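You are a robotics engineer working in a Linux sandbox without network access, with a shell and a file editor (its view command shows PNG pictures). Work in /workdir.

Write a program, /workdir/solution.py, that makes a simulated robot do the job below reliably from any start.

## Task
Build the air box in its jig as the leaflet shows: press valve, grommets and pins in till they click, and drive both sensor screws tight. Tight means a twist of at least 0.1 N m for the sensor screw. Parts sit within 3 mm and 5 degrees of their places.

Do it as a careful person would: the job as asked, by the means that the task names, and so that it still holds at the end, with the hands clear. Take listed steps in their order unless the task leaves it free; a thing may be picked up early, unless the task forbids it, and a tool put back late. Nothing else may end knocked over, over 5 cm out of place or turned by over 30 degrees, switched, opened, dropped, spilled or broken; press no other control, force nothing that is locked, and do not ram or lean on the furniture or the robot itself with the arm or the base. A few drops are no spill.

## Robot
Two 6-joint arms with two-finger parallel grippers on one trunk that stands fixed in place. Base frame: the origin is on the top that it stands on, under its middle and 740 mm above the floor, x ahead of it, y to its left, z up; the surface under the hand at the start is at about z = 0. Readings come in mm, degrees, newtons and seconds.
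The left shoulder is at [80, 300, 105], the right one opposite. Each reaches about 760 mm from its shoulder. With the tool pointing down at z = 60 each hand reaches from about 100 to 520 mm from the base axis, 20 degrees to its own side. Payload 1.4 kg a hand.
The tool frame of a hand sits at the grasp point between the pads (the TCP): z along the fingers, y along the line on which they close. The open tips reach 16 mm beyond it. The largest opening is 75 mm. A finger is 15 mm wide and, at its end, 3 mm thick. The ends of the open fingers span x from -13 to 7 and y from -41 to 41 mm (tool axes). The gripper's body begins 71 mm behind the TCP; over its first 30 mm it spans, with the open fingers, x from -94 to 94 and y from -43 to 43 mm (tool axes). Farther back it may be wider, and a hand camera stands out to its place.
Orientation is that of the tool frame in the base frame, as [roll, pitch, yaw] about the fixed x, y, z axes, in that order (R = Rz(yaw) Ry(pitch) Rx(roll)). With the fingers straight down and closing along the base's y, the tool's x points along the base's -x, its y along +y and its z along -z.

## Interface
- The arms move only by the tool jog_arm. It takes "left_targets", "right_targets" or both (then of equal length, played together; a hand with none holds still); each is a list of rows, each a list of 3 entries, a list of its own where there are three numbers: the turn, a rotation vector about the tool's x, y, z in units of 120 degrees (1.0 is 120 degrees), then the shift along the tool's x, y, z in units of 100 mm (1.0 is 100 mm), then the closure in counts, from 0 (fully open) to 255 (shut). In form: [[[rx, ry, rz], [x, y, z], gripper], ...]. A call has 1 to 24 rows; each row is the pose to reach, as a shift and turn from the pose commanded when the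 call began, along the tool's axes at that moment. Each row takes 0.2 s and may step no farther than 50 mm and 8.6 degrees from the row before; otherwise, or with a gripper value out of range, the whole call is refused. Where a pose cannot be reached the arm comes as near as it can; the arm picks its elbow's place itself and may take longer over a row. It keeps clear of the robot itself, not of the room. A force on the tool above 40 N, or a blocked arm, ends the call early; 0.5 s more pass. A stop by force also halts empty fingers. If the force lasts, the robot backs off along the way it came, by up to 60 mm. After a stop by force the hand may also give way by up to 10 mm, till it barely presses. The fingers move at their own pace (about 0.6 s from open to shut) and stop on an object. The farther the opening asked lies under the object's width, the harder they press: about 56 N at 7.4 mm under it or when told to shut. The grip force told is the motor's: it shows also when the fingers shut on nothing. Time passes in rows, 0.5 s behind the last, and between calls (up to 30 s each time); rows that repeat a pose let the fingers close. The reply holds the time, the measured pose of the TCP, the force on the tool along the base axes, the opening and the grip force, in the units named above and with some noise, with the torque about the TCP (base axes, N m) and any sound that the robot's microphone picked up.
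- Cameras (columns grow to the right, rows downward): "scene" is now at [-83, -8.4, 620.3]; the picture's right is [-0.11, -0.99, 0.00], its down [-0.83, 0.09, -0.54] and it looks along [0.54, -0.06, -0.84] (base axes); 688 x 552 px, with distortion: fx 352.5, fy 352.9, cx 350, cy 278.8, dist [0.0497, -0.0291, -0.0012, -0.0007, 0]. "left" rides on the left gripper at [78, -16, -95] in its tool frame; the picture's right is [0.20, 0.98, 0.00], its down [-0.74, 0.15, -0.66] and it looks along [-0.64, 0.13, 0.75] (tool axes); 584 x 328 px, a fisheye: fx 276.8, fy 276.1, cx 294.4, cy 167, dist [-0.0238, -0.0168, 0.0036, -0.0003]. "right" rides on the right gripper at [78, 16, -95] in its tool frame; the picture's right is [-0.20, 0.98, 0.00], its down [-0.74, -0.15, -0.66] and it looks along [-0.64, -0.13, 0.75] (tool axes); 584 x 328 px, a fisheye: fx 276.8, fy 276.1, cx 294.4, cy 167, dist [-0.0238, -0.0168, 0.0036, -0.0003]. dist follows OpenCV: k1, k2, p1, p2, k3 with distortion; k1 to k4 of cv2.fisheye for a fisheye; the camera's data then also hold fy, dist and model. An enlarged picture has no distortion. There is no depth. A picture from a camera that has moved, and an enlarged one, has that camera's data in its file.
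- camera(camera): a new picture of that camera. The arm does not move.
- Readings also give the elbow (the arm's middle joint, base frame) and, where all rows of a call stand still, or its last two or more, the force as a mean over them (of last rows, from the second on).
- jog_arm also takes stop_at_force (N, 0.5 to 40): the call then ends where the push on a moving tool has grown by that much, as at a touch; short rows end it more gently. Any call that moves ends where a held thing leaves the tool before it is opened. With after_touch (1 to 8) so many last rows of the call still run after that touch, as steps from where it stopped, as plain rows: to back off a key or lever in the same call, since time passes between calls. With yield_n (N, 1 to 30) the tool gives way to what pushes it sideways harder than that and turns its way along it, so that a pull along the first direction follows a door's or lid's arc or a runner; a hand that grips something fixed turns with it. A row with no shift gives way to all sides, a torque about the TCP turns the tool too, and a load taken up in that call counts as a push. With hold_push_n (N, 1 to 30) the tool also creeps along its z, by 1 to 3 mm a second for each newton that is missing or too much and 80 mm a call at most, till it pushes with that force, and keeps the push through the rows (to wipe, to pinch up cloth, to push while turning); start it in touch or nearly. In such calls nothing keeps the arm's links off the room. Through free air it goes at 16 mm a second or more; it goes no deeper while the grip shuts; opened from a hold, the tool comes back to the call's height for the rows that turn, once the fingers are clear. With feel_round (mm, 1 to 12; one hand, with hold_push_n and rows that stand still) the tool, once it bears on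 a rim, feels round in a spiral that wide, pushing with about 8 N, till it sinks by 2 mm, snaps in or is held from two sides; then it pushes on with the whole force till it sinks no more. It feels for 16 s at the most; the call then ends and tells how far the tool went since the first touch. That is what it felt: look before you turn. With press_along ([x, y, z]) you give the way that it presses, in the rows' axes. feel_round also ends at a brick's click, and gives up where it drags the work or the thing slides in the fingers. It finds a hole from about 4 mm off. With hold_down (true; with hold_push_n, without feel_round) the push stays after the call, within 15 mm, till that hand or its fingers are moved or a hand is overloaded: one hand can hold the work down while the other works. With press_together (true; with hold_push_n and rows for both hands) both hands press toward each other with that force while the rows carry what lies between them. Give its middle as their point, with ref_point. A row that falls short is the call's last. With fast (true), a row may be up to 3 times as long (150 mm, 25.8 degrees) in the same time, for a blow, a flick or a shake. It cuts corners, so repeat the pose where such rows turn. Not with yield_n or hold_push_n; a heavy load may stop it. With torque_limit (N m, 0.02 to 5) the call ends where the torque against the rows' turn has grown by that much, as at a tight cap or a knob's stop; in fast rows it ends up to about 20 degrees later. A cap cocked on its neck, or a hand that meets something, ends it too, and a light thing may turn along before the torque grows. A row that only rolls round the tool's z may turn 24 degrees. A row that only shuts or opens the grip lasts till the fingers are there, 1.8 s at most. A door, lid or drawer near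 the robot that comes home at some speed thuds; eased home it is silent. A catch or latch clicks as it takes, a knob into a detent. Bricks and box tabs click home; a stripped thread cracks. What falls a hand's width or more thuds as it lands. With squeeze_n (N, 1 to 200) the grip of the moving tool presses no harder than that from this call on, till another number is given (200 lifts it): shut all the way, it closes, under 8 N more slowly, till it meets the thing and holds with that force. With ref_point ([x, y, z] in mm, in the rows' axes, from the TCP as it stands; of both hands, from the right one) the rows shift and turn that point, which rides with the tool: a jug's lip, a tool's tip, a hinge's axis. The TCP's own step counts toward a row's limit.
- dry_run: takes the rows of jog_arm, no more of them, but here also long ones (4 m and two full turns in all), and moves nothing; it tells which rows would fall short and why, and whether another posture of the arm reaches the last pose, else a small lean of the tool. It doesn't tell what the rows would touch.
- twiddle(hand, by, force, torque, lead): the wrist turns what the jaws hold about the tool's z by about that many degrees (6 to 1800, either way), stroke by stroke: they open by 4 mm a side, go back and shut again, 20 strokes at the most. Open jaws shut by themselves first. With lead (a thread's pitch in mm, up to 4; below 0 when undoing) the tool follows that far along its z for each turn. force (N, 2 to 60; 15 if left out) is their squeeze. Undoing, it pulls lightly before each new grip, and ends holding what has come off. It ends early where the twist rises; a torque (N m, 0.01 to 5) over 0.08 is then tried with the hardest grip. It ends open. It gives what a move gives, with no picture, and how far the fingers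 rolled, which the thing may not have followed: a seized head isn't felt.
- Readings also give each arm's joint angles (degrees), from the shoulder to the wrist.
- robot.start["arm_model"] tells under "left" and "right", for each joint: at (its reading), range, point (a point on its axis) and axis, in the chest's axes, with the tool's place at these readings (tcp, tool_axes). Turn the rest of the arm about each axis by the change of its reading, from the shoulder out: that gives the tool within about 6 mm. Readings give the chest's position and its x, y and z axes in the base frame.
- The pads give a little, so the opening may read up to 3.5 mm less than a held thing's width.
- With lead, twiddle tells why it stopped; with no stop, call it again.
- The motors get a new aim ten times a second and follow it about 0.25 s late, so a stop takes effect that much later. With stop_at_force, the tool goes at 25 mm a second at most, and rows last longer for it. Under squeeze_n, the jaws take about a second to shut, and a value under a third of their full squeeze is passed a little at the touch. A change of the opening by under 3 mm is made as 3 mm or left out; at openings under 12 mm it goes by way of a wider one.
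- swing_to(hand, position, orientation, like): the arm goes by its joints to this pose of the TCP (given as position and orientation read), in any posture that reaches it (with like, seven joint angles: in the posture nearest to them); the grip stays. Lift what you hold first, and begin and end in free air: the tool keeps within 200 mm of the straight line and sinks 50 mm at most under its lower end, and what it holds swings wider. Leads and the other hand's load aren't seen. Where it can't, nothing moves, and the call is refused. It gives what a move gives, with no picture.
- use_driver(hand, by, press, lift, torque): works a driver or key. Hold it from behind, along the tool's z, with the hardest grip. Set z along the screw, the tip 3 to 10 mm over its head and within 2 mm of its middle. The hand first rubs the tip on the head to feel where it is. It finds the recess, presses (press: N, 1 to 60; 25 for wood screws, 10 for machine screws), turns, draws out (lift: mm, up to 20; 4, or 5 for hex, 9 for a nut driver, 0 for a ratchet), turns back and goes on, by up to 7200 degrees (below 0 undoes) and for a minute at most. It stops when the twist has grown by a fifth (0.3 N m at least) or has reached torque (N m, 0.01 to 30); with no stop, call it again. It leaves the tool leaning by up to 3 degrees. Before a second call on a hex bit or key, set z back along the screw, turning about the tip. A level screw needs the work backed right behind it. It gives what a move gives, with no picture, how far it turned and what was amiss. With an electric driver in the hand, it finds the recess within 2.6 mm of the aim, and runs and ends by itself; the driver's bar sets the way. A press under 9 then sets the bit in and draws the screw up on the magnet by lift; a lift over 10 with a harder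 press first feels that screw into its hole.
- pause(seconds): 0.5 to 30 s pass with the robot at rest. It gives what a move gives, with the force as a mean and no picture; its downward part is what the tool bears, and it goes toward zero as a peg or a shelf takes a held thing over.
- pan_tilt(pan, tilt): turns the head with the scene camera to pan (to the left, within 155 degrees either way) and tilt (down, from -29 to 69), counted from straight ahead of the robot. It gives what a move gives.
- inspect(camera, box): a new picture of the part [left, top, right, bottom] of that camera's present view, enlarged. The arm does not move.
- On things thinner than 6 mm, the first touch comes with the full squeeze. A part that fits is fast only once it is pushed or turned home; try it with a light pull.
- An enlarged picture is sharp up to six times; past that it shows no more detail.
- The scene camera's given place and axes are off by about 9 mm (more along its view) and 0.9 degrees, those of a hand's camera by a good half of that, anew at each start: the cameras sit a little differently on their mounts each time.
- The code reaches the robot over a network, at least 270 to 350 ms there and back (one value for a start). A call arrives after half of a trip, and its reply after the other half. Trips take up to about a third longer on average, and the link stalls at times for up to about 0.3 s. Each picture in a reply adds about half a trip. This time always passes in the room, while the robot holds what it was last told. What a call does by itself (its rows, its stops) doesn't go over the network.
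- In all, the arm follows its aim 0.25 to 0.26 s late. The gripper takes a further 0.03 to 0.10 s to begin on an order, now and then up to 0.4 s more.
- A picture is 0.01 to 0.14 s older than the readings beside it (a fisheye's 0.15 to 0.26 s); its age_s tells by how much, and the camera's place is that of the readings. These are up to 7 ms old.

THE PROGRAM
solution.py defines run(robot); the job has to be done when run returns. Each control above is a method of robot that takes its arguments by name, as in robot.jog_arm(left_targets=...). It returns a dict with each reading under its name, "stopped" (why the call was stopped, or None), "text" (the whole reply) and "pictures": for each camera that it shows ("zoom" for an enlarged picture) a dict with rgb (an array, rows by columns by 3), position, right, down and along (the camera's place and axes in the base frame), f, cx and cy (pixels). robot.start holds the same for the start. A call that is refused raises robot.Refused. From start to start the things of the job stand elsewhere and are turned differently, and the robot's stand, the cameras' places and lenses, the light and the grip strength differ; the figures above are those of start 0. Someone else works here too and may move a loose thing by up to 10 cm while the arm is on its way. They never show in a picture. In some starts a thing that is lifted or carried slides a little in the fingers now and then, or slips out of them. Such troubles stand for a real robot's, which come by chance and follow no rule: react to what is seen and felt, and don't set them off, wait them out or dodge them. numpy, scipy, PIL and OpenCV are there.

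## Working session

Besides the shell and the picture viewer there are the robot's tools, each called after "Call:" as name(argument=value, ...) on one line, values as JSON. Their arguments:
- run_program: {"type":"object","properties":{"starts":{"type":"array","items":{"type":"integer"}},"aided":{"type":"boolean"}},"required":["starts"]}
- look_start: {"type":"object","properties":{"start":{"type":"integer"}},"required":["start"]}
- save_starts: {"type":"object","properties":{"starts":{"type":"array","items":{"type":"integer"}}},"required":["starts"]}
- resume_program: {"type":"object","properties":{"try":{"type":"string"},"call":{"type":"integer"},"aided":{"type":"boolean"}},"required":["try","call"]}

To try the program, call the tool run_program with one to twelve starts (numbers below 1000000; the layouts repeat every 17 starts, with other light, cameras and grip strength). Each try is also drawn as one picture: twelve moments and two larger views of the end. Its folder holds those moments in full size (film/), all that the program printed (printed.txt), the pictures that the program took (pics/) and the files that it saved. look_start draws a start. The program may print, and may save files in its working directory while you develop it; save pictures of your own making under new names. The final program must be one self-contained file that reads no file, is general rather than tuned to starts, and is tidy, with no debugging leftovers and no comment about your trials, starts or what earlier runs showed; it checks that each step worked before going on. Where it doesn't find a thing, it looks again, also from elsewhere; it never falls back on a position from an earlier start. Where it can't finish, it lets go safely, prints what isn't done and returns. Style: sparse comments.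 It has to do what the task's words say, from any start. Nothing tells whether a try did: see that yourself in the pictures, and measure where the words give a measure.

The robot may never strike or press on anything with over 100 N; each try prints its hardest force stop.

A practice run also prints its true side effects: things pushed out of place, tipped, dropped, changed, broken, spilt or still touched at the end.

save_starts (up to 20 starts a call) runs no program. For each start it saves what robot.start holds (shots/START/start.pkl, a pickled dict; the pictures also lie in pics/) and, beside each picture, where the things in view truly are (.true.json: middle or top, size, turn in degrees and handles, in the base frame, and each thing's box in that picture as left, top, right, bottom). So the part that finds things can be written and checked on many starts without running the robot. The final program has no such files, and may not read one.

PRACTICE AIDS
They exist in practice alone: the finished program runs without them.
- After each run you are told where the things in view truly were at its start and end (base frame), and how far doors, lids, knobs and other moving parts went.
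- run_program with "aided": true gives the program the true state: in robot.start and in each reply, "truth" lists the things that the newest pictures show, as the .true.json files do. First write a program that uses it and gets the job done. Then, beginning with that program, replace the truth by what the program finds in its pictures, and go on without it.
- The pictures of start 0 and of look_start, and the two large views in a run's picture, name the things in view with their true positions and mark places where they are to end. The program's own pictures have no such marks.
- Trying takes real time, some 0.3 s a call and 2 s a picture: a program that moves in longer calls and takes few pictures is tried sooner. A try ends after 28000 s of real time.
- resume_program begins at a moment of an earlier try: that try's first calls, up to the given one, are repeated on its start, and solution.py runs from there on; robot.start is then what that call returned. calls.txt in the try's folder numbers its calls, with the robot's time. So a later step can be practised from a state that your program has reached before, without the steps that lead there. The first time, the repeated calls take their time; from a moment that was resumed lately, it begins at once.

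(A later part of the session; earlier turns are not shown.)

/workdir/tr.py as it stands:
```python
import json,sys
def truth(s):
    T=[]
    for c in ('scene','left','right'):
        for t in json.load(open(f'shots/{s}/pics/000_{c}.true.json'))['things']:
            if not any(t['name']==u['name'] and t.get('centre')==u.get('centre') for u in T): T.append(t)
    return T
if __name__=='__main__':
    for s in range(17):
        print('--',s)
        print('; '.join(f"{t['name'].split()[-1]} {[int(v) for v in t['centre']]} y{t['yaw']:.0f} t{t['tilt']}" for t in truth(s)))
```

View /workdir/pics/all0.png

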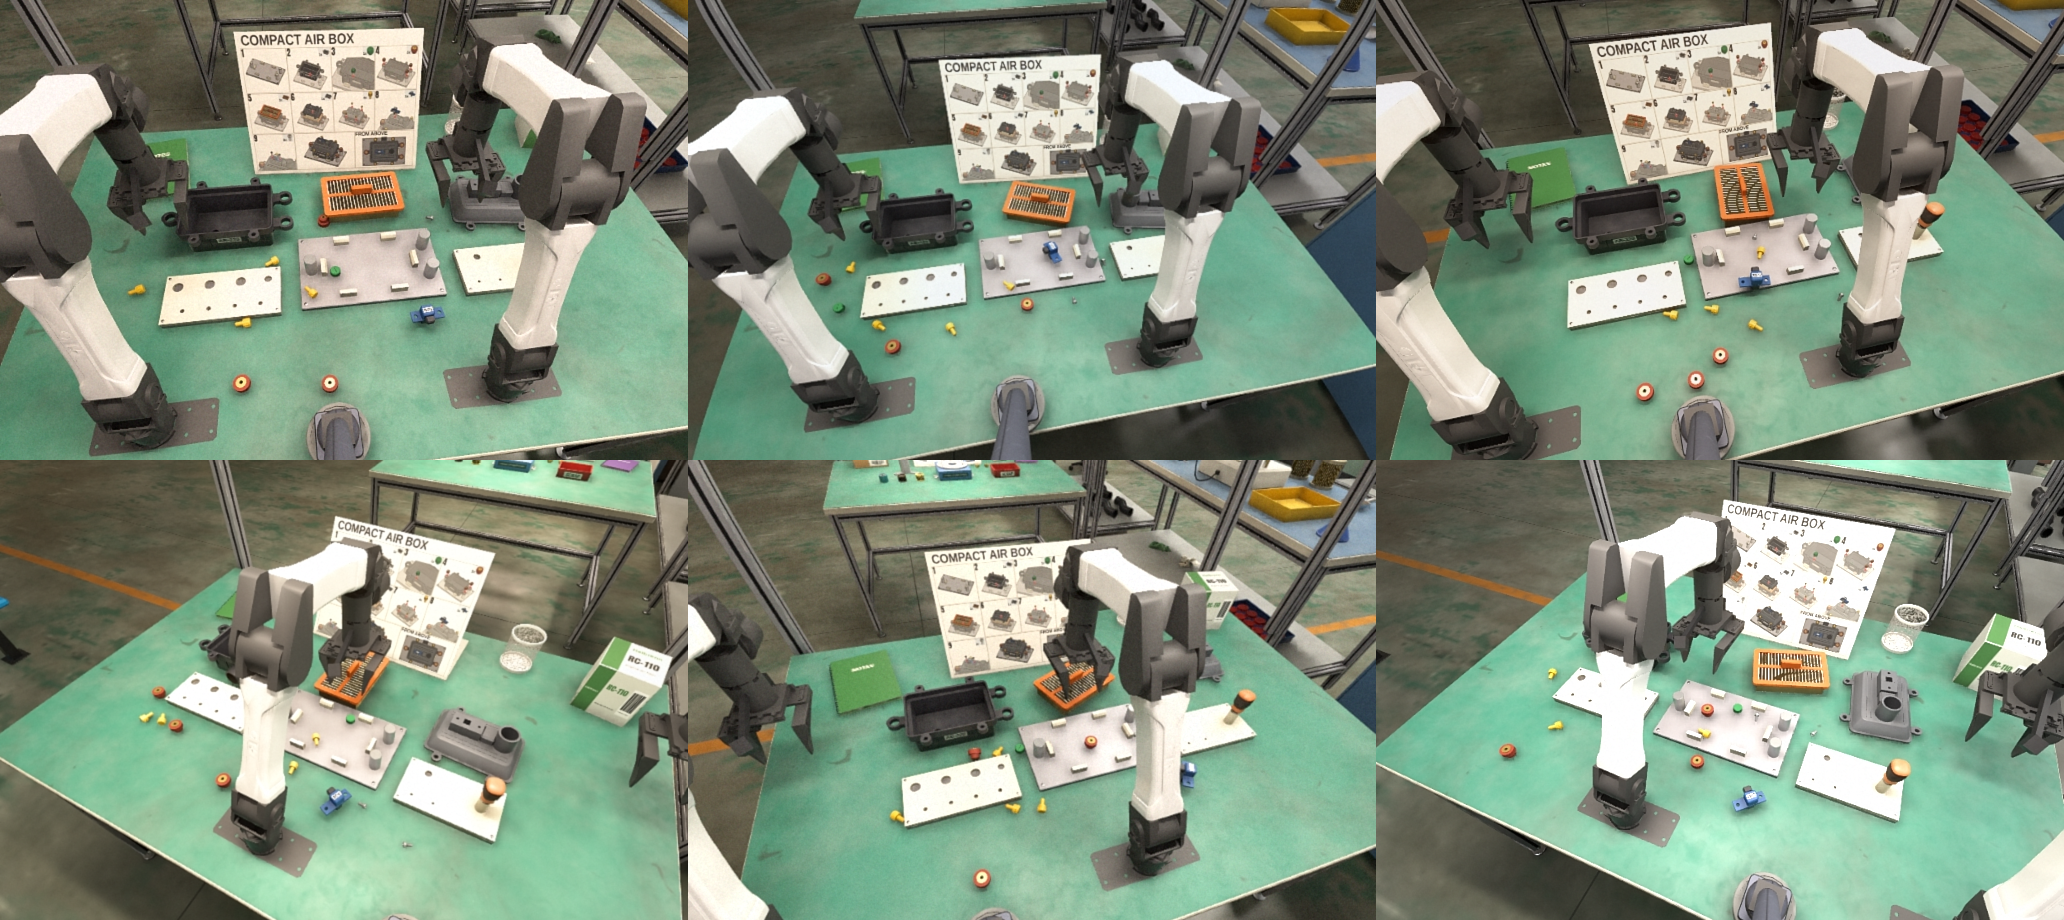

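View /workdir/pics/all1.png

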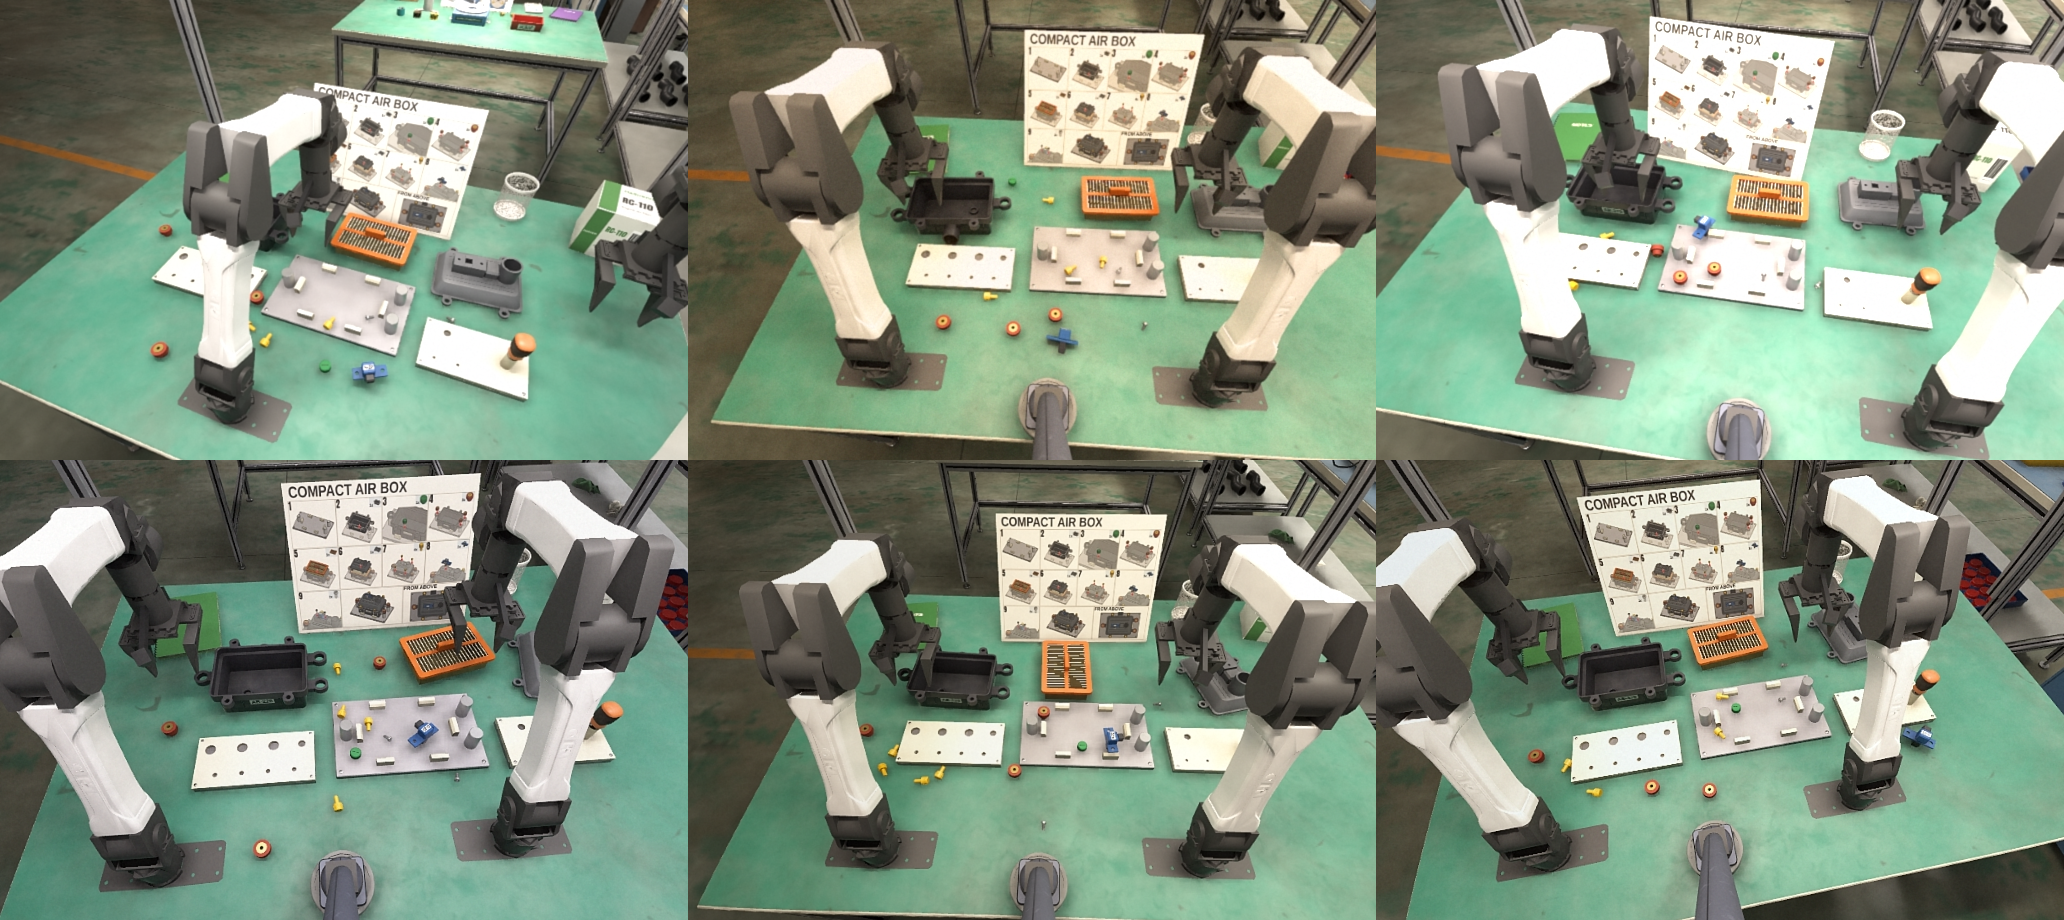

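View /workdir/pics/all2.png

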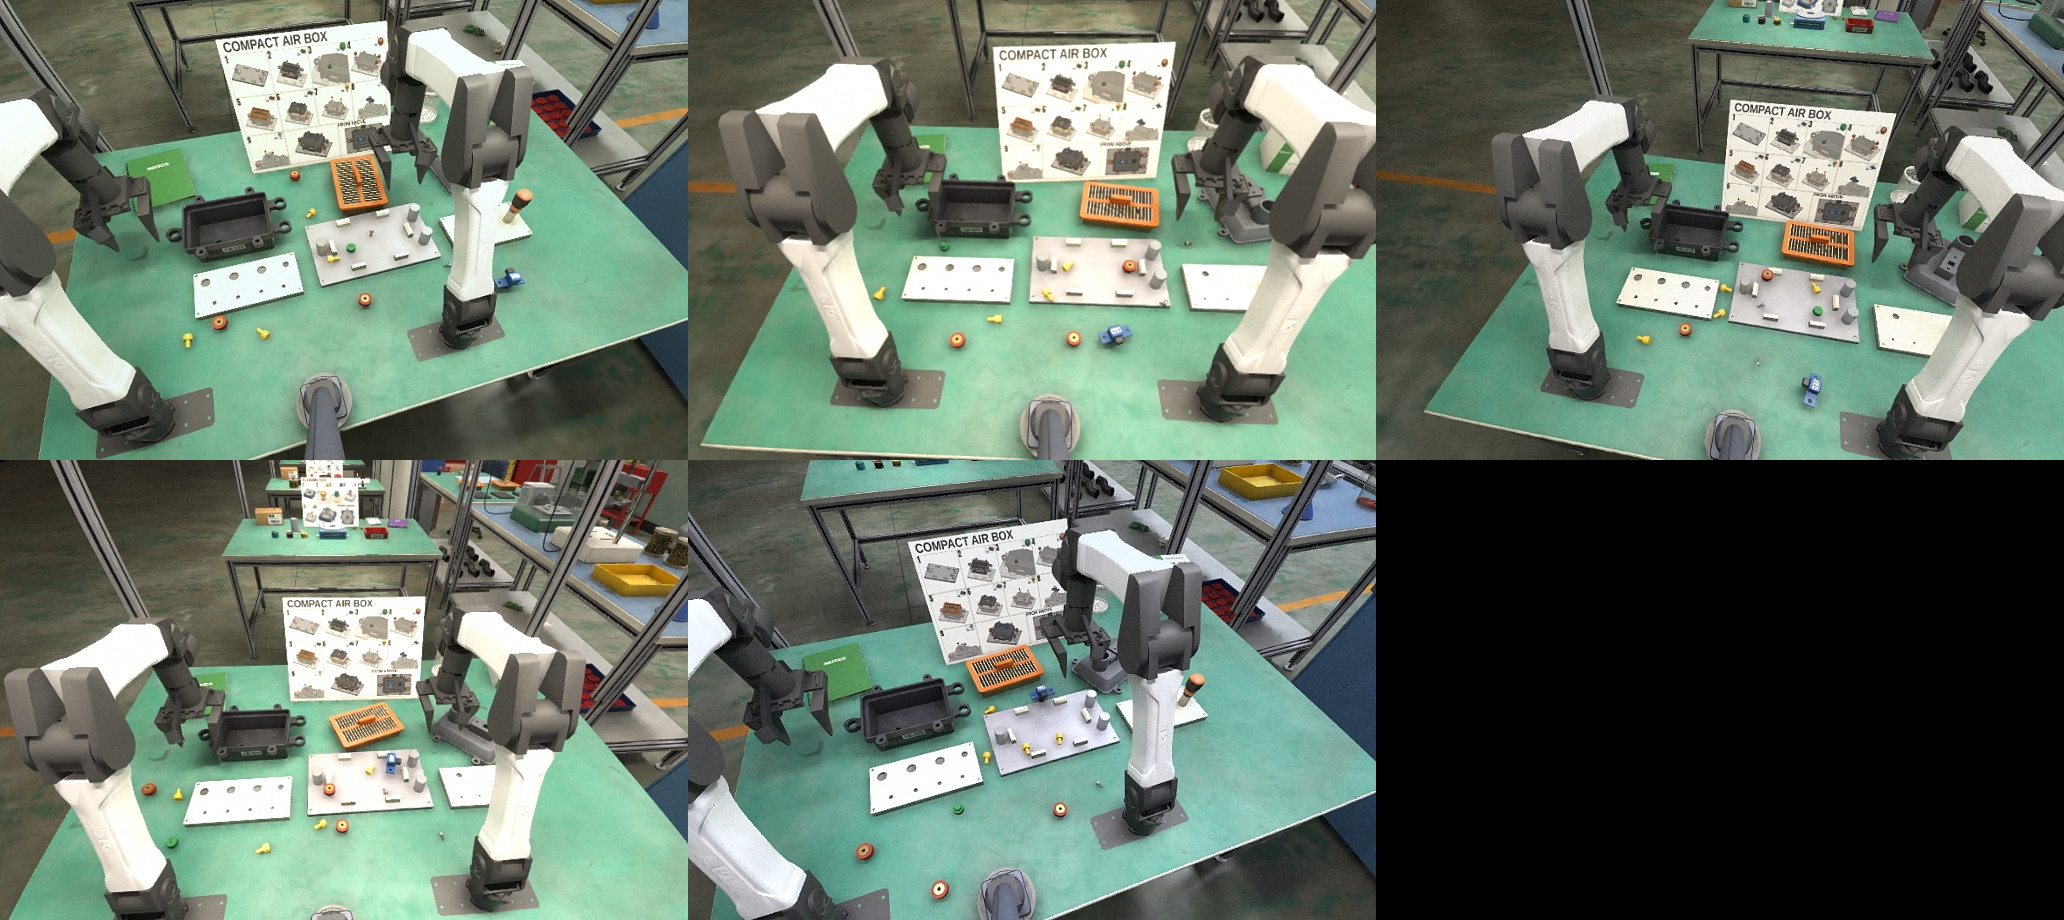

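```bash
cd /workdir
cat > solution.py <<'E'
import numpy as np, time, os, sys
def run(robot):
    print(os.getcwd(), sys.version, os.cpu_count(), [a for a in dir(robot) if not a.startswith('_')])
    def show(tag,r,t):
        print('==',tag,round(time.time()-t,2),list(r.get('pictures',{}).keys()), r.get('stopped'))
        print(r['text'])
    t=time.time(); r=robot.jog_arm(left_targets=[[[0,0,0],[0,0,-0.3*k],0] for k in (1,2,3)],right_targets=[[[0,0,0],[0,0,-0.3*k],0] for k in (1,2,3)]); show('up',r,t)
    print(list(r.keys()))
    t=time.time(); r=robot.pause(seconds=1); show('pause',r,t)
    t=time.time(); r=robot.camera(camera='left'); show('cam',r,t)
    print({k:v for k,v in r['pictures']['left'].items() if k!='rgb'})
    t=time.time(); r=robot.swing_to(hand='left',position=[300,100,120],orientation=[180,0,180]); show('swing',r,t)
    t=time.time(); r=robot.camera(camera='left'); show('cam',r,t)
    t=time.time(); r=robot.inspect(camera='left',box=[200,60,400,200]); show('insp',r,t)
    print({k:v for k,v in r['pictures']['zoom'].items() if k!='rgb'},r['pictures']['zoom']['rgb'].shape)
    t=time.time(); r=robot.inspect(camera='left',box=[0,0,584,328]); show('insp',r,t)
    print({k:v for k,v in r['pictures']['zoom'].items() if k!='rgb'},r['pictures']['zoom']['rgb'].shape)
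    t=time.time(); r=robot.dry_run(left_targets=[[[0,0,0],[-4,0,0],0]]); show('dry',r,t); print(r.keys())
    t=time.time(); r=robot.jog_arm(left_targets=[[[0,0,0],[0,0,0],255]]); show('shut',r,t)
    t=time.time(); r=robot.camera(camera='left'); show('cam',r,t)
    t=time.time(); r=robot.jog_arm(left_targets=[[[0,0,0],[0,0,0.1*k],255] for k in range(1,14)],stop_at_force=8); show('touch',r,t)
    t=time.time(); r=robot.jog_arm(left_targets=[[[0,0,0],[0,0,0],255]]*3); show('still',r,t)
    t=time.time(); r=robot.camera(camera='scene'); show('cam',r,t)
    t=time.time(); r=robot.jog_arm(left_targets=[[[0,0,0],[0,0,-0.4*k],255] for k in range(1,4)]); show('up',r,t)
    t=time.time(); r=robot.pan_tilt(pan=0,tilt=65); show('pt',r,t)
E
```

```text
(no output)
```

Call:
run_program(starts=[0])

```text
start 0: the program ran to its end; ended at 20 s after 15 calls; force stops 0; side effects: none; picture: runs/003_start0/film.png
truly, at the start (base frame, mm): compact housing middle [482.0, 195.0, 35.0], turned -90.0 degrees; panel filter middle [528.0, -109.0, 29.0], turned -89.0 degrees; compact cover middle [487.0, -422.0, 39.0], turned -98.0 degrees; plug-in sensor middle [190.0, -193.0, 24.0], turned -86.0 degrees; drain valve middle [319.0, -26.0, 21.0], turned -154.0 degrees; mount grommet middle [475.0, -13.0, 11.0], turned 75.0 degrees; mount grommet middle [89.0, 7.0, 11.0], turned -38.0 degrees; mount grommet middle [109.0, 159.0, 11.0], turned 82.0 degrees; locking pin middle [279.0, 29.0, 20.0], turned 41.0 degrees; locking pin middle [230.0, 165.0, 8.0], turned 93.0 degrees; locking pin middle [329.0, 382.0, 8.0], turned 110.0 degrees; locking pin middle [370.0, 110.0, 8.0], turned 27.0 degrees; sensor screw middle [460.0, -265.0, 4.0], turned 12.0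 degrees; stubby screwdriver middle [296.0, -455.0, 66.0], turned -87.0 degrees; notebook middle [700.0, 400.0, 7.0], turned -81.0 degrees; leaflet middle [742.0, -65.0, 133.0], turned -93.0 degrees
truly, at the end (base frame, mm): compact housing middle [482.0, 195.0, 35.0], turned -90.0 degrees; panel filter middle [528.0, -109.0, 29.0], turned -89.0 degrees; compact cover middle [487.0, -422.0, 39.0], turned -98.0 degrees; plug-in sensor middle [190.0, -193.0, 24.0], turned -86.0 degrees; drain valve middle [319.0, -26.0, 21.0], turned -154.0 degrees; mount grommet middle [475.0, -13.0, 11.0], turned 75.0 degrees; mount grommet middle [89.0, 7.0, 11.0], turned -38.0 degrees; mount grommet middle [109.0, 159.0, 11.0], turned 82.0 degrees; locking pin middle [279.0, 29.0, 20.0], turned 41.0 degrees; locking pin middle [230.0, 165.0, 8.0], turned 93.0 degrees; locking pin middle [329.0, 382.0, 8.0], turned 110.0 degrees; locking pin middle [370.0, 110.0, 8.0], turned 27.0 degrees; sensor screw middle [460.0, -265.0, 4.0], turned 12.0 degrees; stubby screwdriver middle [296.0, -455.0, 66.0], turned -87.0 degrees; leaflet middle [742.0, -65.0, 133.0], turned -93.0 degrees; pen pot middle [780.0, -430.0, 49.0], turned -90.0 degrees
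d pose now lies on the row's line, as far along as the tool got
== still 1.19 [] None
time_s: 16.1
left_position: [299.4, 98.4, 35.4]
left_orientation: [-179.4, 0.2, 179.5]
left_contact_force: [-1.8, 1.0, -0.8]
left_mean force: [-1.42, 0.76, -0.61]
left_moment: [-0.06, 0.01, -0.03]
left_width: 0.0
left_gripper_force: 43.1
left_joint angles: [35.3, 19.0, 0.0, 102.9, 57.6, 89.6, 34.8]
left_elbow: [147.0, 239.0, 355.1]
right_position: [398.2, -294.6, 152.2]
right_orientation: [179.3, 0.3, 179.7]
right_contact_force: [-0.4, 0.0, 0.2]
right_mean force: [-0.29, 0.48, -0.45]
right_moment: [-0.03, 0.02, 0.03]
right_width: 75.1
right_gripper_force: 0.1
right_joint angles: [0.4, 25.4, 0.0, 67.0, 87.2, 89.3, 0.8]
right_elbow: [192.9, -299.0, 342.9]
left joints allow a turn about the tool's z of: [160.0, -80.0]
chest position: [-0.0, 0.0, 105.2]
chest axes: [[1.0, 0.0, 0.0], [0.0, 1.0, 0.0], [0.0, 0.0, 1.0]]
head pan, tilt: [-6.3, 57.1]
== cam 1.14 ['scene'] None
taken
== up 0.99 [] None
time_s: 18.3
left_position: [307.6, 94.3, 147.7]
left_orientation: [-178.5, 1.5, 179.6]
left_contact_force: [-0.5, 0.0, -1.5]
left_moment: [-0.09, -0.05, -0.01]
left_width: 0.0
left_gripper_force: 43.1
left_joint angles: [35.1, 17.2, 0.0, 79.3, 81.4, 89.6, 34.7]
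left_elbow: [140.0, 244.2, 357.0]
right_position: [398.2, -294.6, 152.2]
right_orientation: [179.3, 0.3, 179.7]
right_contact_force: [-0.7, 0.4, -0.3]
right_moment: [0.0, 0.01, 0.04]
right_width: 75.1
right_gripper_force: 0.1
right_joint angles: [0.4, 25.4, 0.0, 67.0, 87.2, 89.3, 0.8]
right_elbow: [192.9, -299.0, 342.9]
left joints allow a turn about the tool's z of: [160.0, -80.0]
chest position: [-0.0, 0.0, 105.2]
chest axes: [[1.0, 0.0, 0.0], [0.0, 1.0, 0.0], [0.0, 0.0, 1.0]]
head pan, tilt: [-6.3, 57.1]
== pt 0.84 [] None
time_s: 19.7
left_position: [297.7, 101.3, 150.6]
left_orientation: [179.9, -0.8, 179.6]
left_contact_force: [-2.3, 1.3, -2.8]
left_moment: [-0.06, -0.05, -0.03]
left_width: 0.0
left_gripper_force: 43.4
left_joint angles: [35.1, 17.2, 0.0, 79.0, 84.5, 89.6, 34.7]
left_elbow: [140.0, 244.2, 357.0]
right_position: [398.2, -294.7, 152.2]
right_orientation: [179.3, 0.3, 179.6]
right_contact_force: [0.0, 0.9, 0.9]
right_moment: [-0.02, 0.01, -0.03]
right_width: 75.1
right_gripper_force: 0.0
right_joint angles: [0.4, 25.4, 0.0, 67.0, 87.2, 89.3, 0.8]
right_elbow: [192.9, -299.0, 342.9]
chest position: [-0.0, 0.0, 105.2]
chest axes: [[1.0, 0.0, 0.0], [0.0, 1.0, 0.0], [0.0, 0.0, 1.0]]
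head pan, tilt: [0.0, 64.9]
```

```bash
cd /workdir; grep -v -E '^(right_|chest|head|left_elbow|left_moment)' runs/003_start0/printed.txt | cut -c1-900 | head -120; ls runs/003_start0/pics
```

```text
/workdir/runs/003_start0 3.13.15 (main, Aug  5 2026, 12:25:43) [GCC 15.3.0] 2 ['Refused', 'start']
== up 0.7 [] None
time_s: 1.0
left_position: [403.0, 294.1, 152.2]
left_orientation: [-179.4, 2.0, -179.8]
left_contact_force: [-6.8, 0.1, -3.3]
left_width: 75.1
left_gripper_force: 0.0
left_joint angles: [0.6, 25.0, 0.0, 67.4, 85.6, 89.4, 0.8]
right hand out of reach, approached as far as the arm can: row 1 (row 1: joint 4 at its end (1 is at the shoulder); short by 4.0 mm and 0.0 degrees)
left joints allow a turn about the tool's z of: [120.0, -120.0]
right joints allow a turn about the tool's z of: [120.0, -120.0]
['stopped', 'text', 'time_s', 'left_position', 'left_orientation', 'left_contact_force', 'left_moment', 'left_width', 'left_gripper_force', 'left_joint angles', 'left_elbow', 'right_position', 'right_orientation', 'right_contact_force', 'right_moment', 'right_width', 'right_gripper_force', 'right_joint angles', 'right_elbow', 'right hand out of reach, approached as far as the arm can', "left joints allow a turn about the tool's z of", "right joints allow a turn about the tool's z of", 'chest position', 'chest axes', 'head pan, tilt', 'pictures']
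== pause 1.05 [] None
time_s: 2.9
left_position: [398.8, 294.0, 151.8]
left_orientation: [-179.4, 0.7, -179.9]
left_contact_force: [-5.0, -0.6, -2.8]
left_mean force: [-5.59, -0.18, -2.87]
left_width: 75.1
left_gripper_force: 0.1
left_joint angles: [0.6, 25.2, 0.0, 67.4, 86.7, 89.4, 0.8]
== cam 1.11 ['left'] None
taken
{'position': array([320.1, 278.7, 246.2]), 'right': array([-0.2052,  0.9786, -0.0114]), 'down': array([0.7307, 0.1609, 0.6635]), 'along': array([ 0.6512,  0.1278, -0.7481]), 'f': 276.8, 'cx': 294.4, 'cy': 167.0, 'fy': 276.1, 'dist': array([-0.0238, -0.0168,  0.0036, -0.0003]), 'model': 'fisheye', 'age_s': 0.217}
== swing 1.06 [] None
time_s: 5.0
left_position: [298.0, 102.9, 118.6]
left_orientation: [179.5, -1.9, 176.8]
left_contact_force: [4.4, -3.1, 2.2]
left_width: 75.1
left_gripper_force: 0.0
left_joint angles: [35.0, 17.8, 0.0, 85.7, 78.3, 89.4, 31.8]
== cam 0.95 ['left'] None
taken
== insp 1.29 ['zoom'] None
2.61 times; it has an f, cx and cy of its own
{'position': array([223.7,  83.3, 214.1]), 'right': array([-0.1932,  0.9811,  0.0097]), 'down': array([0.7546, 0.1422, 0.6406]), 'along': array([ 0.6272,  0.1311, -0.7678]), 'f': 723.6, 'cx': 273.5, 'cy': 403.4, 'age_s': 0.207} (584, 584, 3)
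== insp 1.12 ['zoom'] None
0.49 times; it has an f, cx and cy of its own
{'position': array([223.7,  83.3, 214.1]), 'right': array([-0.1933,  0.9811,  0.0098]), 'down': array([0.7546, 0.1422, 0.6406]), 'along': array([ 0.6271,  0.1312, -0.7678]), 'f': 136.2, 'cx': 291.8, 'cy': 291.8, 'age_s': 0.213} (584, 584, 3)
== dry 0.4 [] None
left hand would fall short: row 1 (row 1: joint 4 at its end (1 is at the shoulder); short by 298.0 mm and 0.0 degrees; no clear posture reaches the last pose from here)
dict_keys(['stopped', 'text', 'left hand would fall short', 'pictures'])
== shut 1.05 [] None
time_s: 8.9
left_position: [299.8, 99.4, 117.2]
left_orientation: [179.7, -1.2, 179.5]
left_contact_force: [4.9, -3.4, 1.2]
left_mean force: [4.19, -3.03, 1.62]
left_width: 0.0
left_gripper_force: 43.1
left_joint angles: [35.1, 17.7, 0.0, 86.1, 77.4, 89.6, 34.6]
left joints allow a turn about the tool's z of: [160.0, -80.0]
== cam 0.95 ['left'] None
taken
== touch 3.33 [] stopped in row 11 (left hand): the force on the tool changed by as much as was asked; the commanded pose now lies on the row's line, as far along as the tool got
time_s: 14.6
left_position: [299.3, 98.2, 35.4]
left_orientation: [-179.3, 0.2, 179.5]
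left_contact_force: [-0.3, 0.5, 1.7]
left_width: 0.0
left_gripper_force: 43.3
left_joint angles: [35.3, 19.0, 0.0, 102.9, 57.5, 89.6, 34.8]
left joints allow a turn about the tool's z of: [160.0, -80.0]
stopped in row 11 (left hand): the force on the tool changed by as much as was asked; the commanded pose now lies on the row's line, as far along as the tool got
== still 1.19 [] None
time_s: 16.1
left_position: [299.4, 98.4, 35.4]
left_orientation: [-179.4, 0.2, 179.5]
left_contact_force: [-1.8, 1.0, -0.8]
left_mean force: [-1.42, 0.76, -0.61]
left_width: 0.0
left_gripper_force: 43.1
left_joint angles: [35.3, 19.0, 0.0, 102.9, 57.6, 89.6, 34.8]
left joints allow a turn about the tool's z of: [160.0, -80.0]
== cam 1.14 ['scene'] None
taken
== up 0.99 [] None
time_s: 18.3
left_position: [307.6, 94.3, 147.7]
left_orientation: [-178.5, 1.5, 179.6]
left_contact_force: [-0.5, 0.0, -1.5]
left_width: 0.0
left_gripper_force: 43.1
left_joint angles: [35.1, 17.2, 0.0, 79.3, 81.4, 89.6, 34.7]
left joints allow a turn about the tool's z of: [160.0, -80.0]
== pt 0.84 [] None
time_s: 19.7
left_position: [297.7, 101.3, 150.6]
left_orientation: [179.9, -0.8, 179.6]
left_contact_force: [-2.3, 1.3, -2.8]
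left_width: 0.0
left_gripper_force: 43.4
left_joint angles: [35.1, 17.2, 0.0, 79.0, 84.5, 89.6, 34.7]
000_left.json
000_left.png
000_right.json
000_right.png
000_scene.json
000_scene.png
003_left.json
003_left.png
005_left.json
005_left.png
007_zoom.json
007_zoom.png
008_zoom.json
008_zoom.png
011_left.json
011_left.png
015_scene.json
015_scene.png
```

```bash
cd /workdir; cat > mont.py <<'E'
import sys
from PIL import Image, ImageDraw
def mont(files,out,cols=3,w=None):
    ims=[Image.open(f).convert('RGB') if isinstance(f,str) else Image.fromarray(f) for f in files]
    if w: ims=[i.resize((w,int(i.size[1]*w/i.size[0])),Image.LANCZOS) for i in ims]
    cw=max(i.size[0] for i in ims)
    rows=[ims[k:k+cols] for k in range(0,len(ims),cols)]
    H=sum(max(i.size[1] for i in r) for r in rows)
    W=Image.new('RGB',(cw*min(cols,len(ims)),H)); y=0;n=0
    for r in rows:
        for j,i in enumerate(r):
            W.paste(i,(cw*j,y))
            if isinstance(files[n],str): ImageDraw.Draw(W).text((cw*j+2,y+2),files[n].split('/')[-1][:-4],fill=(255,255,0))
            n+=1
        y+=max(i.size[1] for i in r)
    W.save(out)
if __name__=='__main__':
    mont(sys.argv[3:],'pics/m.png',int(sys.argv[1]),int(sys.argv[2]) or None)
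E
P=runs/003_start0/pics; python3 mont.py 2 0 $P/005_left.png $P/011_left.png $P/007_zoom.png $P/008_zoom.png
```

```text
(no output)
```

View /workdir/pics/m.png

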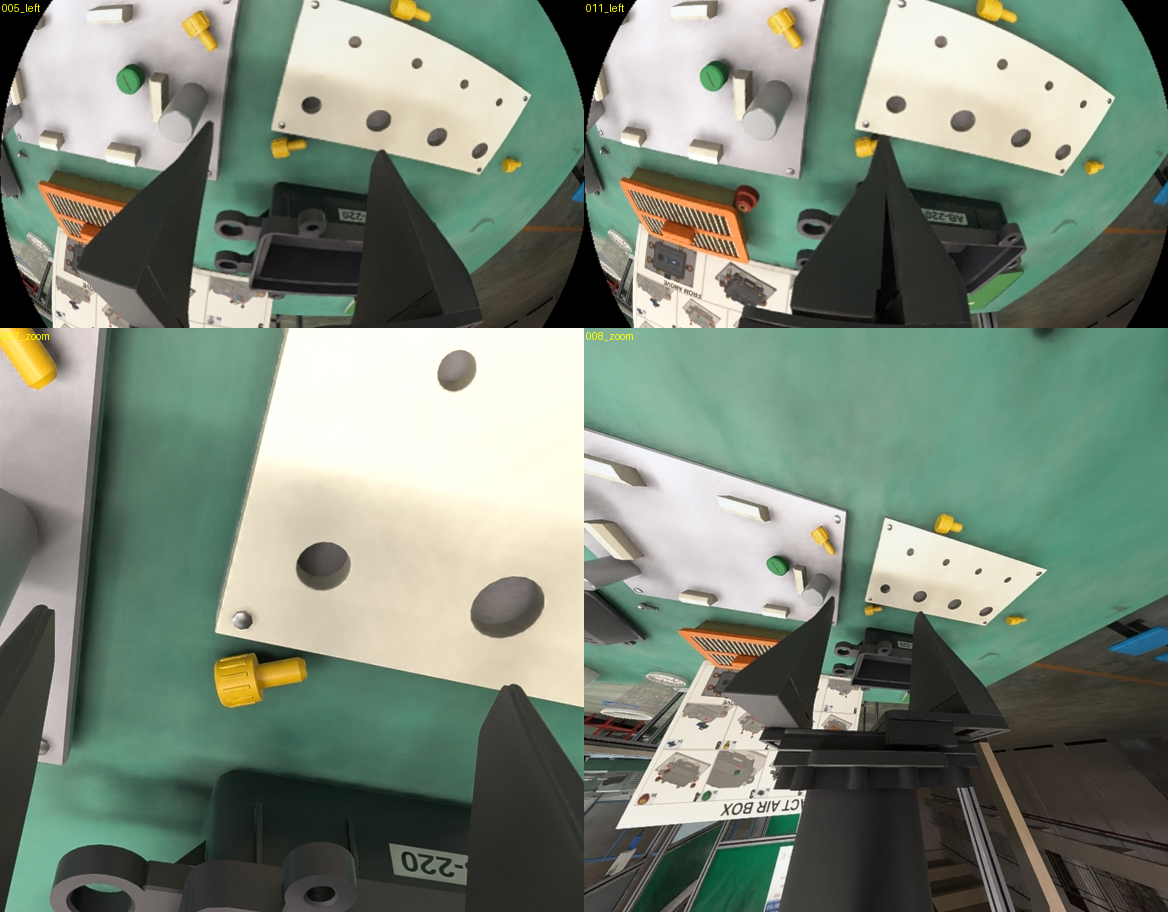

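```bash
cd /workdir; mkdir -p src dev; cat > dev/kin0.py <<'E'
import pickle, numpy as np
np.set_printoptions(precision=3,suppress=True)
for s in (0,3,7,12):
    st=pickle.load(open(f'shots/{s}/start.pkl','rb'))
    for h in ('left','right'):
        m=st['arm_model'][h]; P=np.array(m['point']); A=np.array(m['axis']); T=np.array(m['tcp']); X=np.array(m['tool_axes'])
        d=P[4]-P[3]
        # wrist point
        W=P[6]+A[6]*np.dot(P[5]-P[6],A[6])
        print(s,h,m['at'],'upper',np.linalg.norm(P[3]-P[1]).round(2),'fore',np.linalg.norm(d).round(2),(m['at'][1]+m['at'][3]-np.degrees(np.arctan2(np.hypot(*d[:2]),d[2]))).round(2),'w',np.linalg.norm(W-P[4]).round(2),'tcp',X@(T-W), st[h+'_position'], st['chest position'], st['head pan, tilt'])
print(st.keys()); print({k:{a:b for a,b in v.items() if a!='rgb'} for k,v in st['pictures'].items()})
from scipy.spatial.transform import Rotation as Ro
for s in range(17):
    st=pickle.load(open(f'shots/{s}/start.pkl','rb'))
    out=[]
    for h in ('left','right'):
        R=Ro.from_euler('xyz',st[h+'_orientation'],degrees=True).as_matrix(); p=st['pictures'][h]
        out+= [R.T@(p['position']-np.array(st[h+'_position'])),R.T@p['along'],p['f'],p['cx'],p['cy']]
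    p=st['pictures']['scene']
    print(s,*out,'|',p['position'],p['f'],st['head pan, tilt'])
E
python3 dev/kin0.py
```

```text
0 left [0.61, 24.8, 0.0, 76.0, 79.31, 89.46, 0.78] upper 264.03 fore 252.25 13.75 w 74.02 tcp [ 43.944  -0.049 166.283] [398.3, 294.1, 117.5] [-0.0, 0.0, 105.2] [-6.3, 57.1]
0 right [0.49, 25.31, 0.0, 73.59, 81.66, 89.31, 0.8] upper 264.06 fore 252.22 13.77 w 74.01 tcp [ 43.998  -0.006 166.351] [397.8, -294.5, 125.2] [-0.0, 0.0, 105.2] [-6.3, 57.1]
3 left [0.54, 24.7, 0.0, 76.26, 79.29, 89.37, 0.77] upper 264.04 fore 252.31 13.75 w 74.03 tcp [ 44.019   0.018 166.278] [397.1, 294.3, 117.2] [0.0, 0.1, 105.0] [26.7, 53.2]
3 right [0.55, 25.32, 0.0, 73.62, 81.5, 89.33, 0.87] upper 264.06 fore 252.2 13.76 w 74.0 tcp [ 44.007   0.035 166.257] [398.5, -294.1, 124.9] [0.0, 0.1, 105.0] [26.7, 53.2]
7 left [0.62, 24.73, 0.0, 76.15, 79.43, 89.22, 0.79] upper 264.0 fore 252.24 13.77 w 73.99 tcp [ 43.988  -0.009 166.274] [397.1, 293.5, 117.5] [-0.2, -0.1, 105.2] [3.2, 59.3]
7 right [0.46, 25.36, 0.0, 73.57, 81.74, 89.25, 0.8] upper 264.05 fore 252.2 13.75 w 73.95 tcp [ 43.955   0.028 166.299] [397.7, -294.6, 125.1] [-0.2, -0.1, 105.2] [3.2, 59.3]
12 left [0.56, 24.63, 0.0, 77.74, 77.86, 89.32, 0.86] upper 264.01 fore 252.29 13.78 w 74.04 tcp [ 43.957   0.059 166.348] [397.3, 294.0, 111.1] [0.1, 0.1, 105.1] [-16.3, 60.1]
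12 right [0.6, 25.43, 0.0, 73.7, 81.47, 89.42, 0.72] upper 264.09 fore 252.23 13.75 w 73.98 tcp [ 43.99   -0.093 166.318] [398.5, -294.4, 124.0] [0.1, 0.1, 105.1] [-16.3, 60.1]
dict_keys(['stopped', 'text', 'time_s', 'left_position', 'left_orientation', 'left_contact_force', 'left_moment', 'left_width', 'left_gripper_force', 'left_joint angles', 'left_elbow', 'right_position', 'right_orientation', 'right_contact_force', 'right_moment', 'right_width', 'right_gripper_force', 'right_joint angles', 'right_elbow', 'chest position', 'chest axes', 'head pan, tilt', 'pictures', 'arm_model'])
{'scene': {'position': array([-90. , -20.5, 617.4]), 'right': array([-0.281, -0.96 ,  0.   ]), 'down': array([-0.832,  0.244, -0.499]), 'along': array([ 0.478, -0.14 , -0.867]), 'f': 304.0, 'cx': 350.0, 'cy': 278.8, 'fy': 304.3, 'dist': array([ 0.05 , -0.029, -0.001, -0.001,  0.   ]), 'model': 'radial', 'age_s': 0.027}, 'right': {'position': array([ 319.9, -279.4,  220.6]), 'right': array([0.204, 0.979, 0.009]), 'down': array([ 0.746, -0.161,  0.646]), 'along': array([ 0.634, -0.126, -0.763]), 'f': 276.8, 'cx': 294.4, 'cy': 167.0, 'fy': 276.1, 'dist': array([-0.024, -0.017,  0.004, -0.   ]), 'model': 'fisheye', 'age_s': 0.199}, 'left': {'position': array([319.9, 278.8, 207. ]), 'right': array([-0.208,  0.978, -0.009]), 'down': array([0.741, 0.164, 0.652]), 'along': array([ 0.639,  0.129, -0.758]), 'f': 276.8, 'cx': 294.4, 'cy': 167.0, 'fy': 276.1, 'dist': array([-0.024, -0.017,  0.004, -0.   ]), 'model': 'fisheye', 'age_s': 0.183}}
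0 [ 78.02  -15.861 -95.329] [-0.642  0.133  0.755] 276.8 294.4 167.0 [ 78.983  16.256 -95.187] [-0.642 -0.133  0.755] 276.8 294.4 167.0 | [-83.   -8.4 620.3] 352.5 [-6.3, 57.1]
1 [ 77.727 -15.999 -95.38 ] [-0.642  0.132  0.755] 276.8 294.4 167.0 [ 78.992  16.295 -95.522] [-0.642 -0.134  0.755] 276.8 294.4 167.0 | [-86.9 -13.  618.7] 290.3 [-10.1, 59.1]
2 [ 75.073 -15.7   -91.679] [-0.644  0.134  0.753] 276.8 294.4 167.0 [ 77.954  15.231 -95.335] [-0.643 -0.133  0.754] 276.8 294.4 167.0 | [-86.  -16.7 620.3] 331.7 [-12.7, 57.8]
3 [ 77.752 -15.728 -95.135] [-0.644  0.133  0.754] 276.8 294.4 167.0 [ 79.151  16.557 -95.455] [-0.642 -0.134  0.755] 276.8 294.4 167.0 | [-87.1  36.6 626.7] 342.7 [26.7, 53.2]
4 [ 77.821 -16.563 -95.442] [-0.642  0.134  0.755] 276.8 294.4 167.0 [ 76.782  16.836 -95.17 ] [-0.643 -0.132  0.755] 276.8 294.4 167.0 | [-80.3 -22.6 628.2] 329.3 [-15.8, 52.1]
5 [ 78.446 -15.858 -95.268] [-0.643  0.132  0.754] 276.8 294.4 167.0 [ 77.456  15.103 -95.617] [-0.642 -0.134  0.755] 276.8 294.4 167.0 | [-87.6  29.9 622.9] 328.9 [22.5, 55.9]
6 [ 78.148 -16.458 -95.37 ] [-0.643  0.133  0.755] 276.8 294.4 167.0 [ 77.173  15.5   -95.033] [-0.643 -0.133  0.754] 276.8 294.4 167.0 | [-80.3  26.1 629.4] 342.0 [18.1, 51.3]
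7 [ 77.654 -16.263 -95.277] [-0.642  0.134  0.755] 276.8 294.4 167.0 [ 78.062  17.665 -95.445] [-0.642 -0.132  0.755] 276.8 294.4 167.0 | [-86.2   4.1 618.3] 313.2 [3.2, 59.3]
8 [ 77.645 -15.987 -94.702] [-0.643  0.133  0.754] 276.8 294.4 167.0 [ 79.107  15.454 -95.32 ] [-0.643 -0.133  0.754] 276.8 294.4 167.0 | [-85.   12.1 620.3] 335.2 [9.2, 57.8]
9 [ 78.087 -16.425 -95.061] [-0.643  0.133  0.754] 276.8 294.4 167.0 [ 77.575  14.829 -95.269] [-0.643 -0.133  0.755] 276.8 294.4 167.0 | [-85.7  -6.3 618.9] 349.7 [-4.8, 58.9]
10 [ 77.414 -16.361 -95.238] [-0.643  0.134  0.754] 276.8 294.4 167.0 [ 79.178  16.799 -95.455] [-0.644 -0.132  0.753] 276.8 294.4 167.0 | [-81.9   2.4 622.7] 319.4 [1.7, 56.1]
11 [ 77.988 -16.495 -95.334] [-0.644  0.133  0.754] 276.8 294.4 167.0 [ 76.522  16.872 -95.537] [-0.642 -0.133  0.755] 276.8 294.4 167.0 | [-89.9 -13.2 615.9] 308.8 [-10.7, 61.3]
12 [ 77.813 -15.962 -95.441] [-0.642  0.135  0.755] 276.8 294.4 167.0 [ 79.633  15.865 -95.61 ] [-0.642 -0.133  0.755] 276.8 294.4 167.0 | [-90.  -20.5 617.4] 304.0 [-16.3, 60.1]
13 [ 77.959 -15.961 -95.067] [-0.642  0.133  0.755] 276.8 294.4 167.0 [ 78.894  15.463 -95.395] [-0.642 -0.133  0.755] 276.8 294.4 167.0 | [-83.9   3.6 620.7] 324.0 [2.7, 57.6]
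14 [ 77.609 -16.161 -95.331] [-0.641  0.135  0.756] 276.8 294.4 167.0 [ 79.162  15.929 -95.325] [-0.641 -0.132  0.756] 276.8 294.4 167.0 | [-81.7  13.1 624.1] 297.8 [9.5, 55.0]
15 [ 79.678 -16.871 -94.013] [-0.643  0.134  0.754] 276.8 294.4 167.0 [ 76.635  16.77  -95.632] [-0.642 -0.133  0.755] 276.8 294.4 167.0 | [-73.4  -6.4 633.6] 296.5 [-4.2, 48.5]
16 [ 77.719 -15.995 -95.276] [-0.644  0.132  0.754] 276.8 294.4 167.0 [ 79.229  15.897 -95.652] [-0.643 -0.136  0.754] 276.8 294.4 167.0 | [-85.9 -25.2 622.8] 305.9 [-18.8, 55.9]
```

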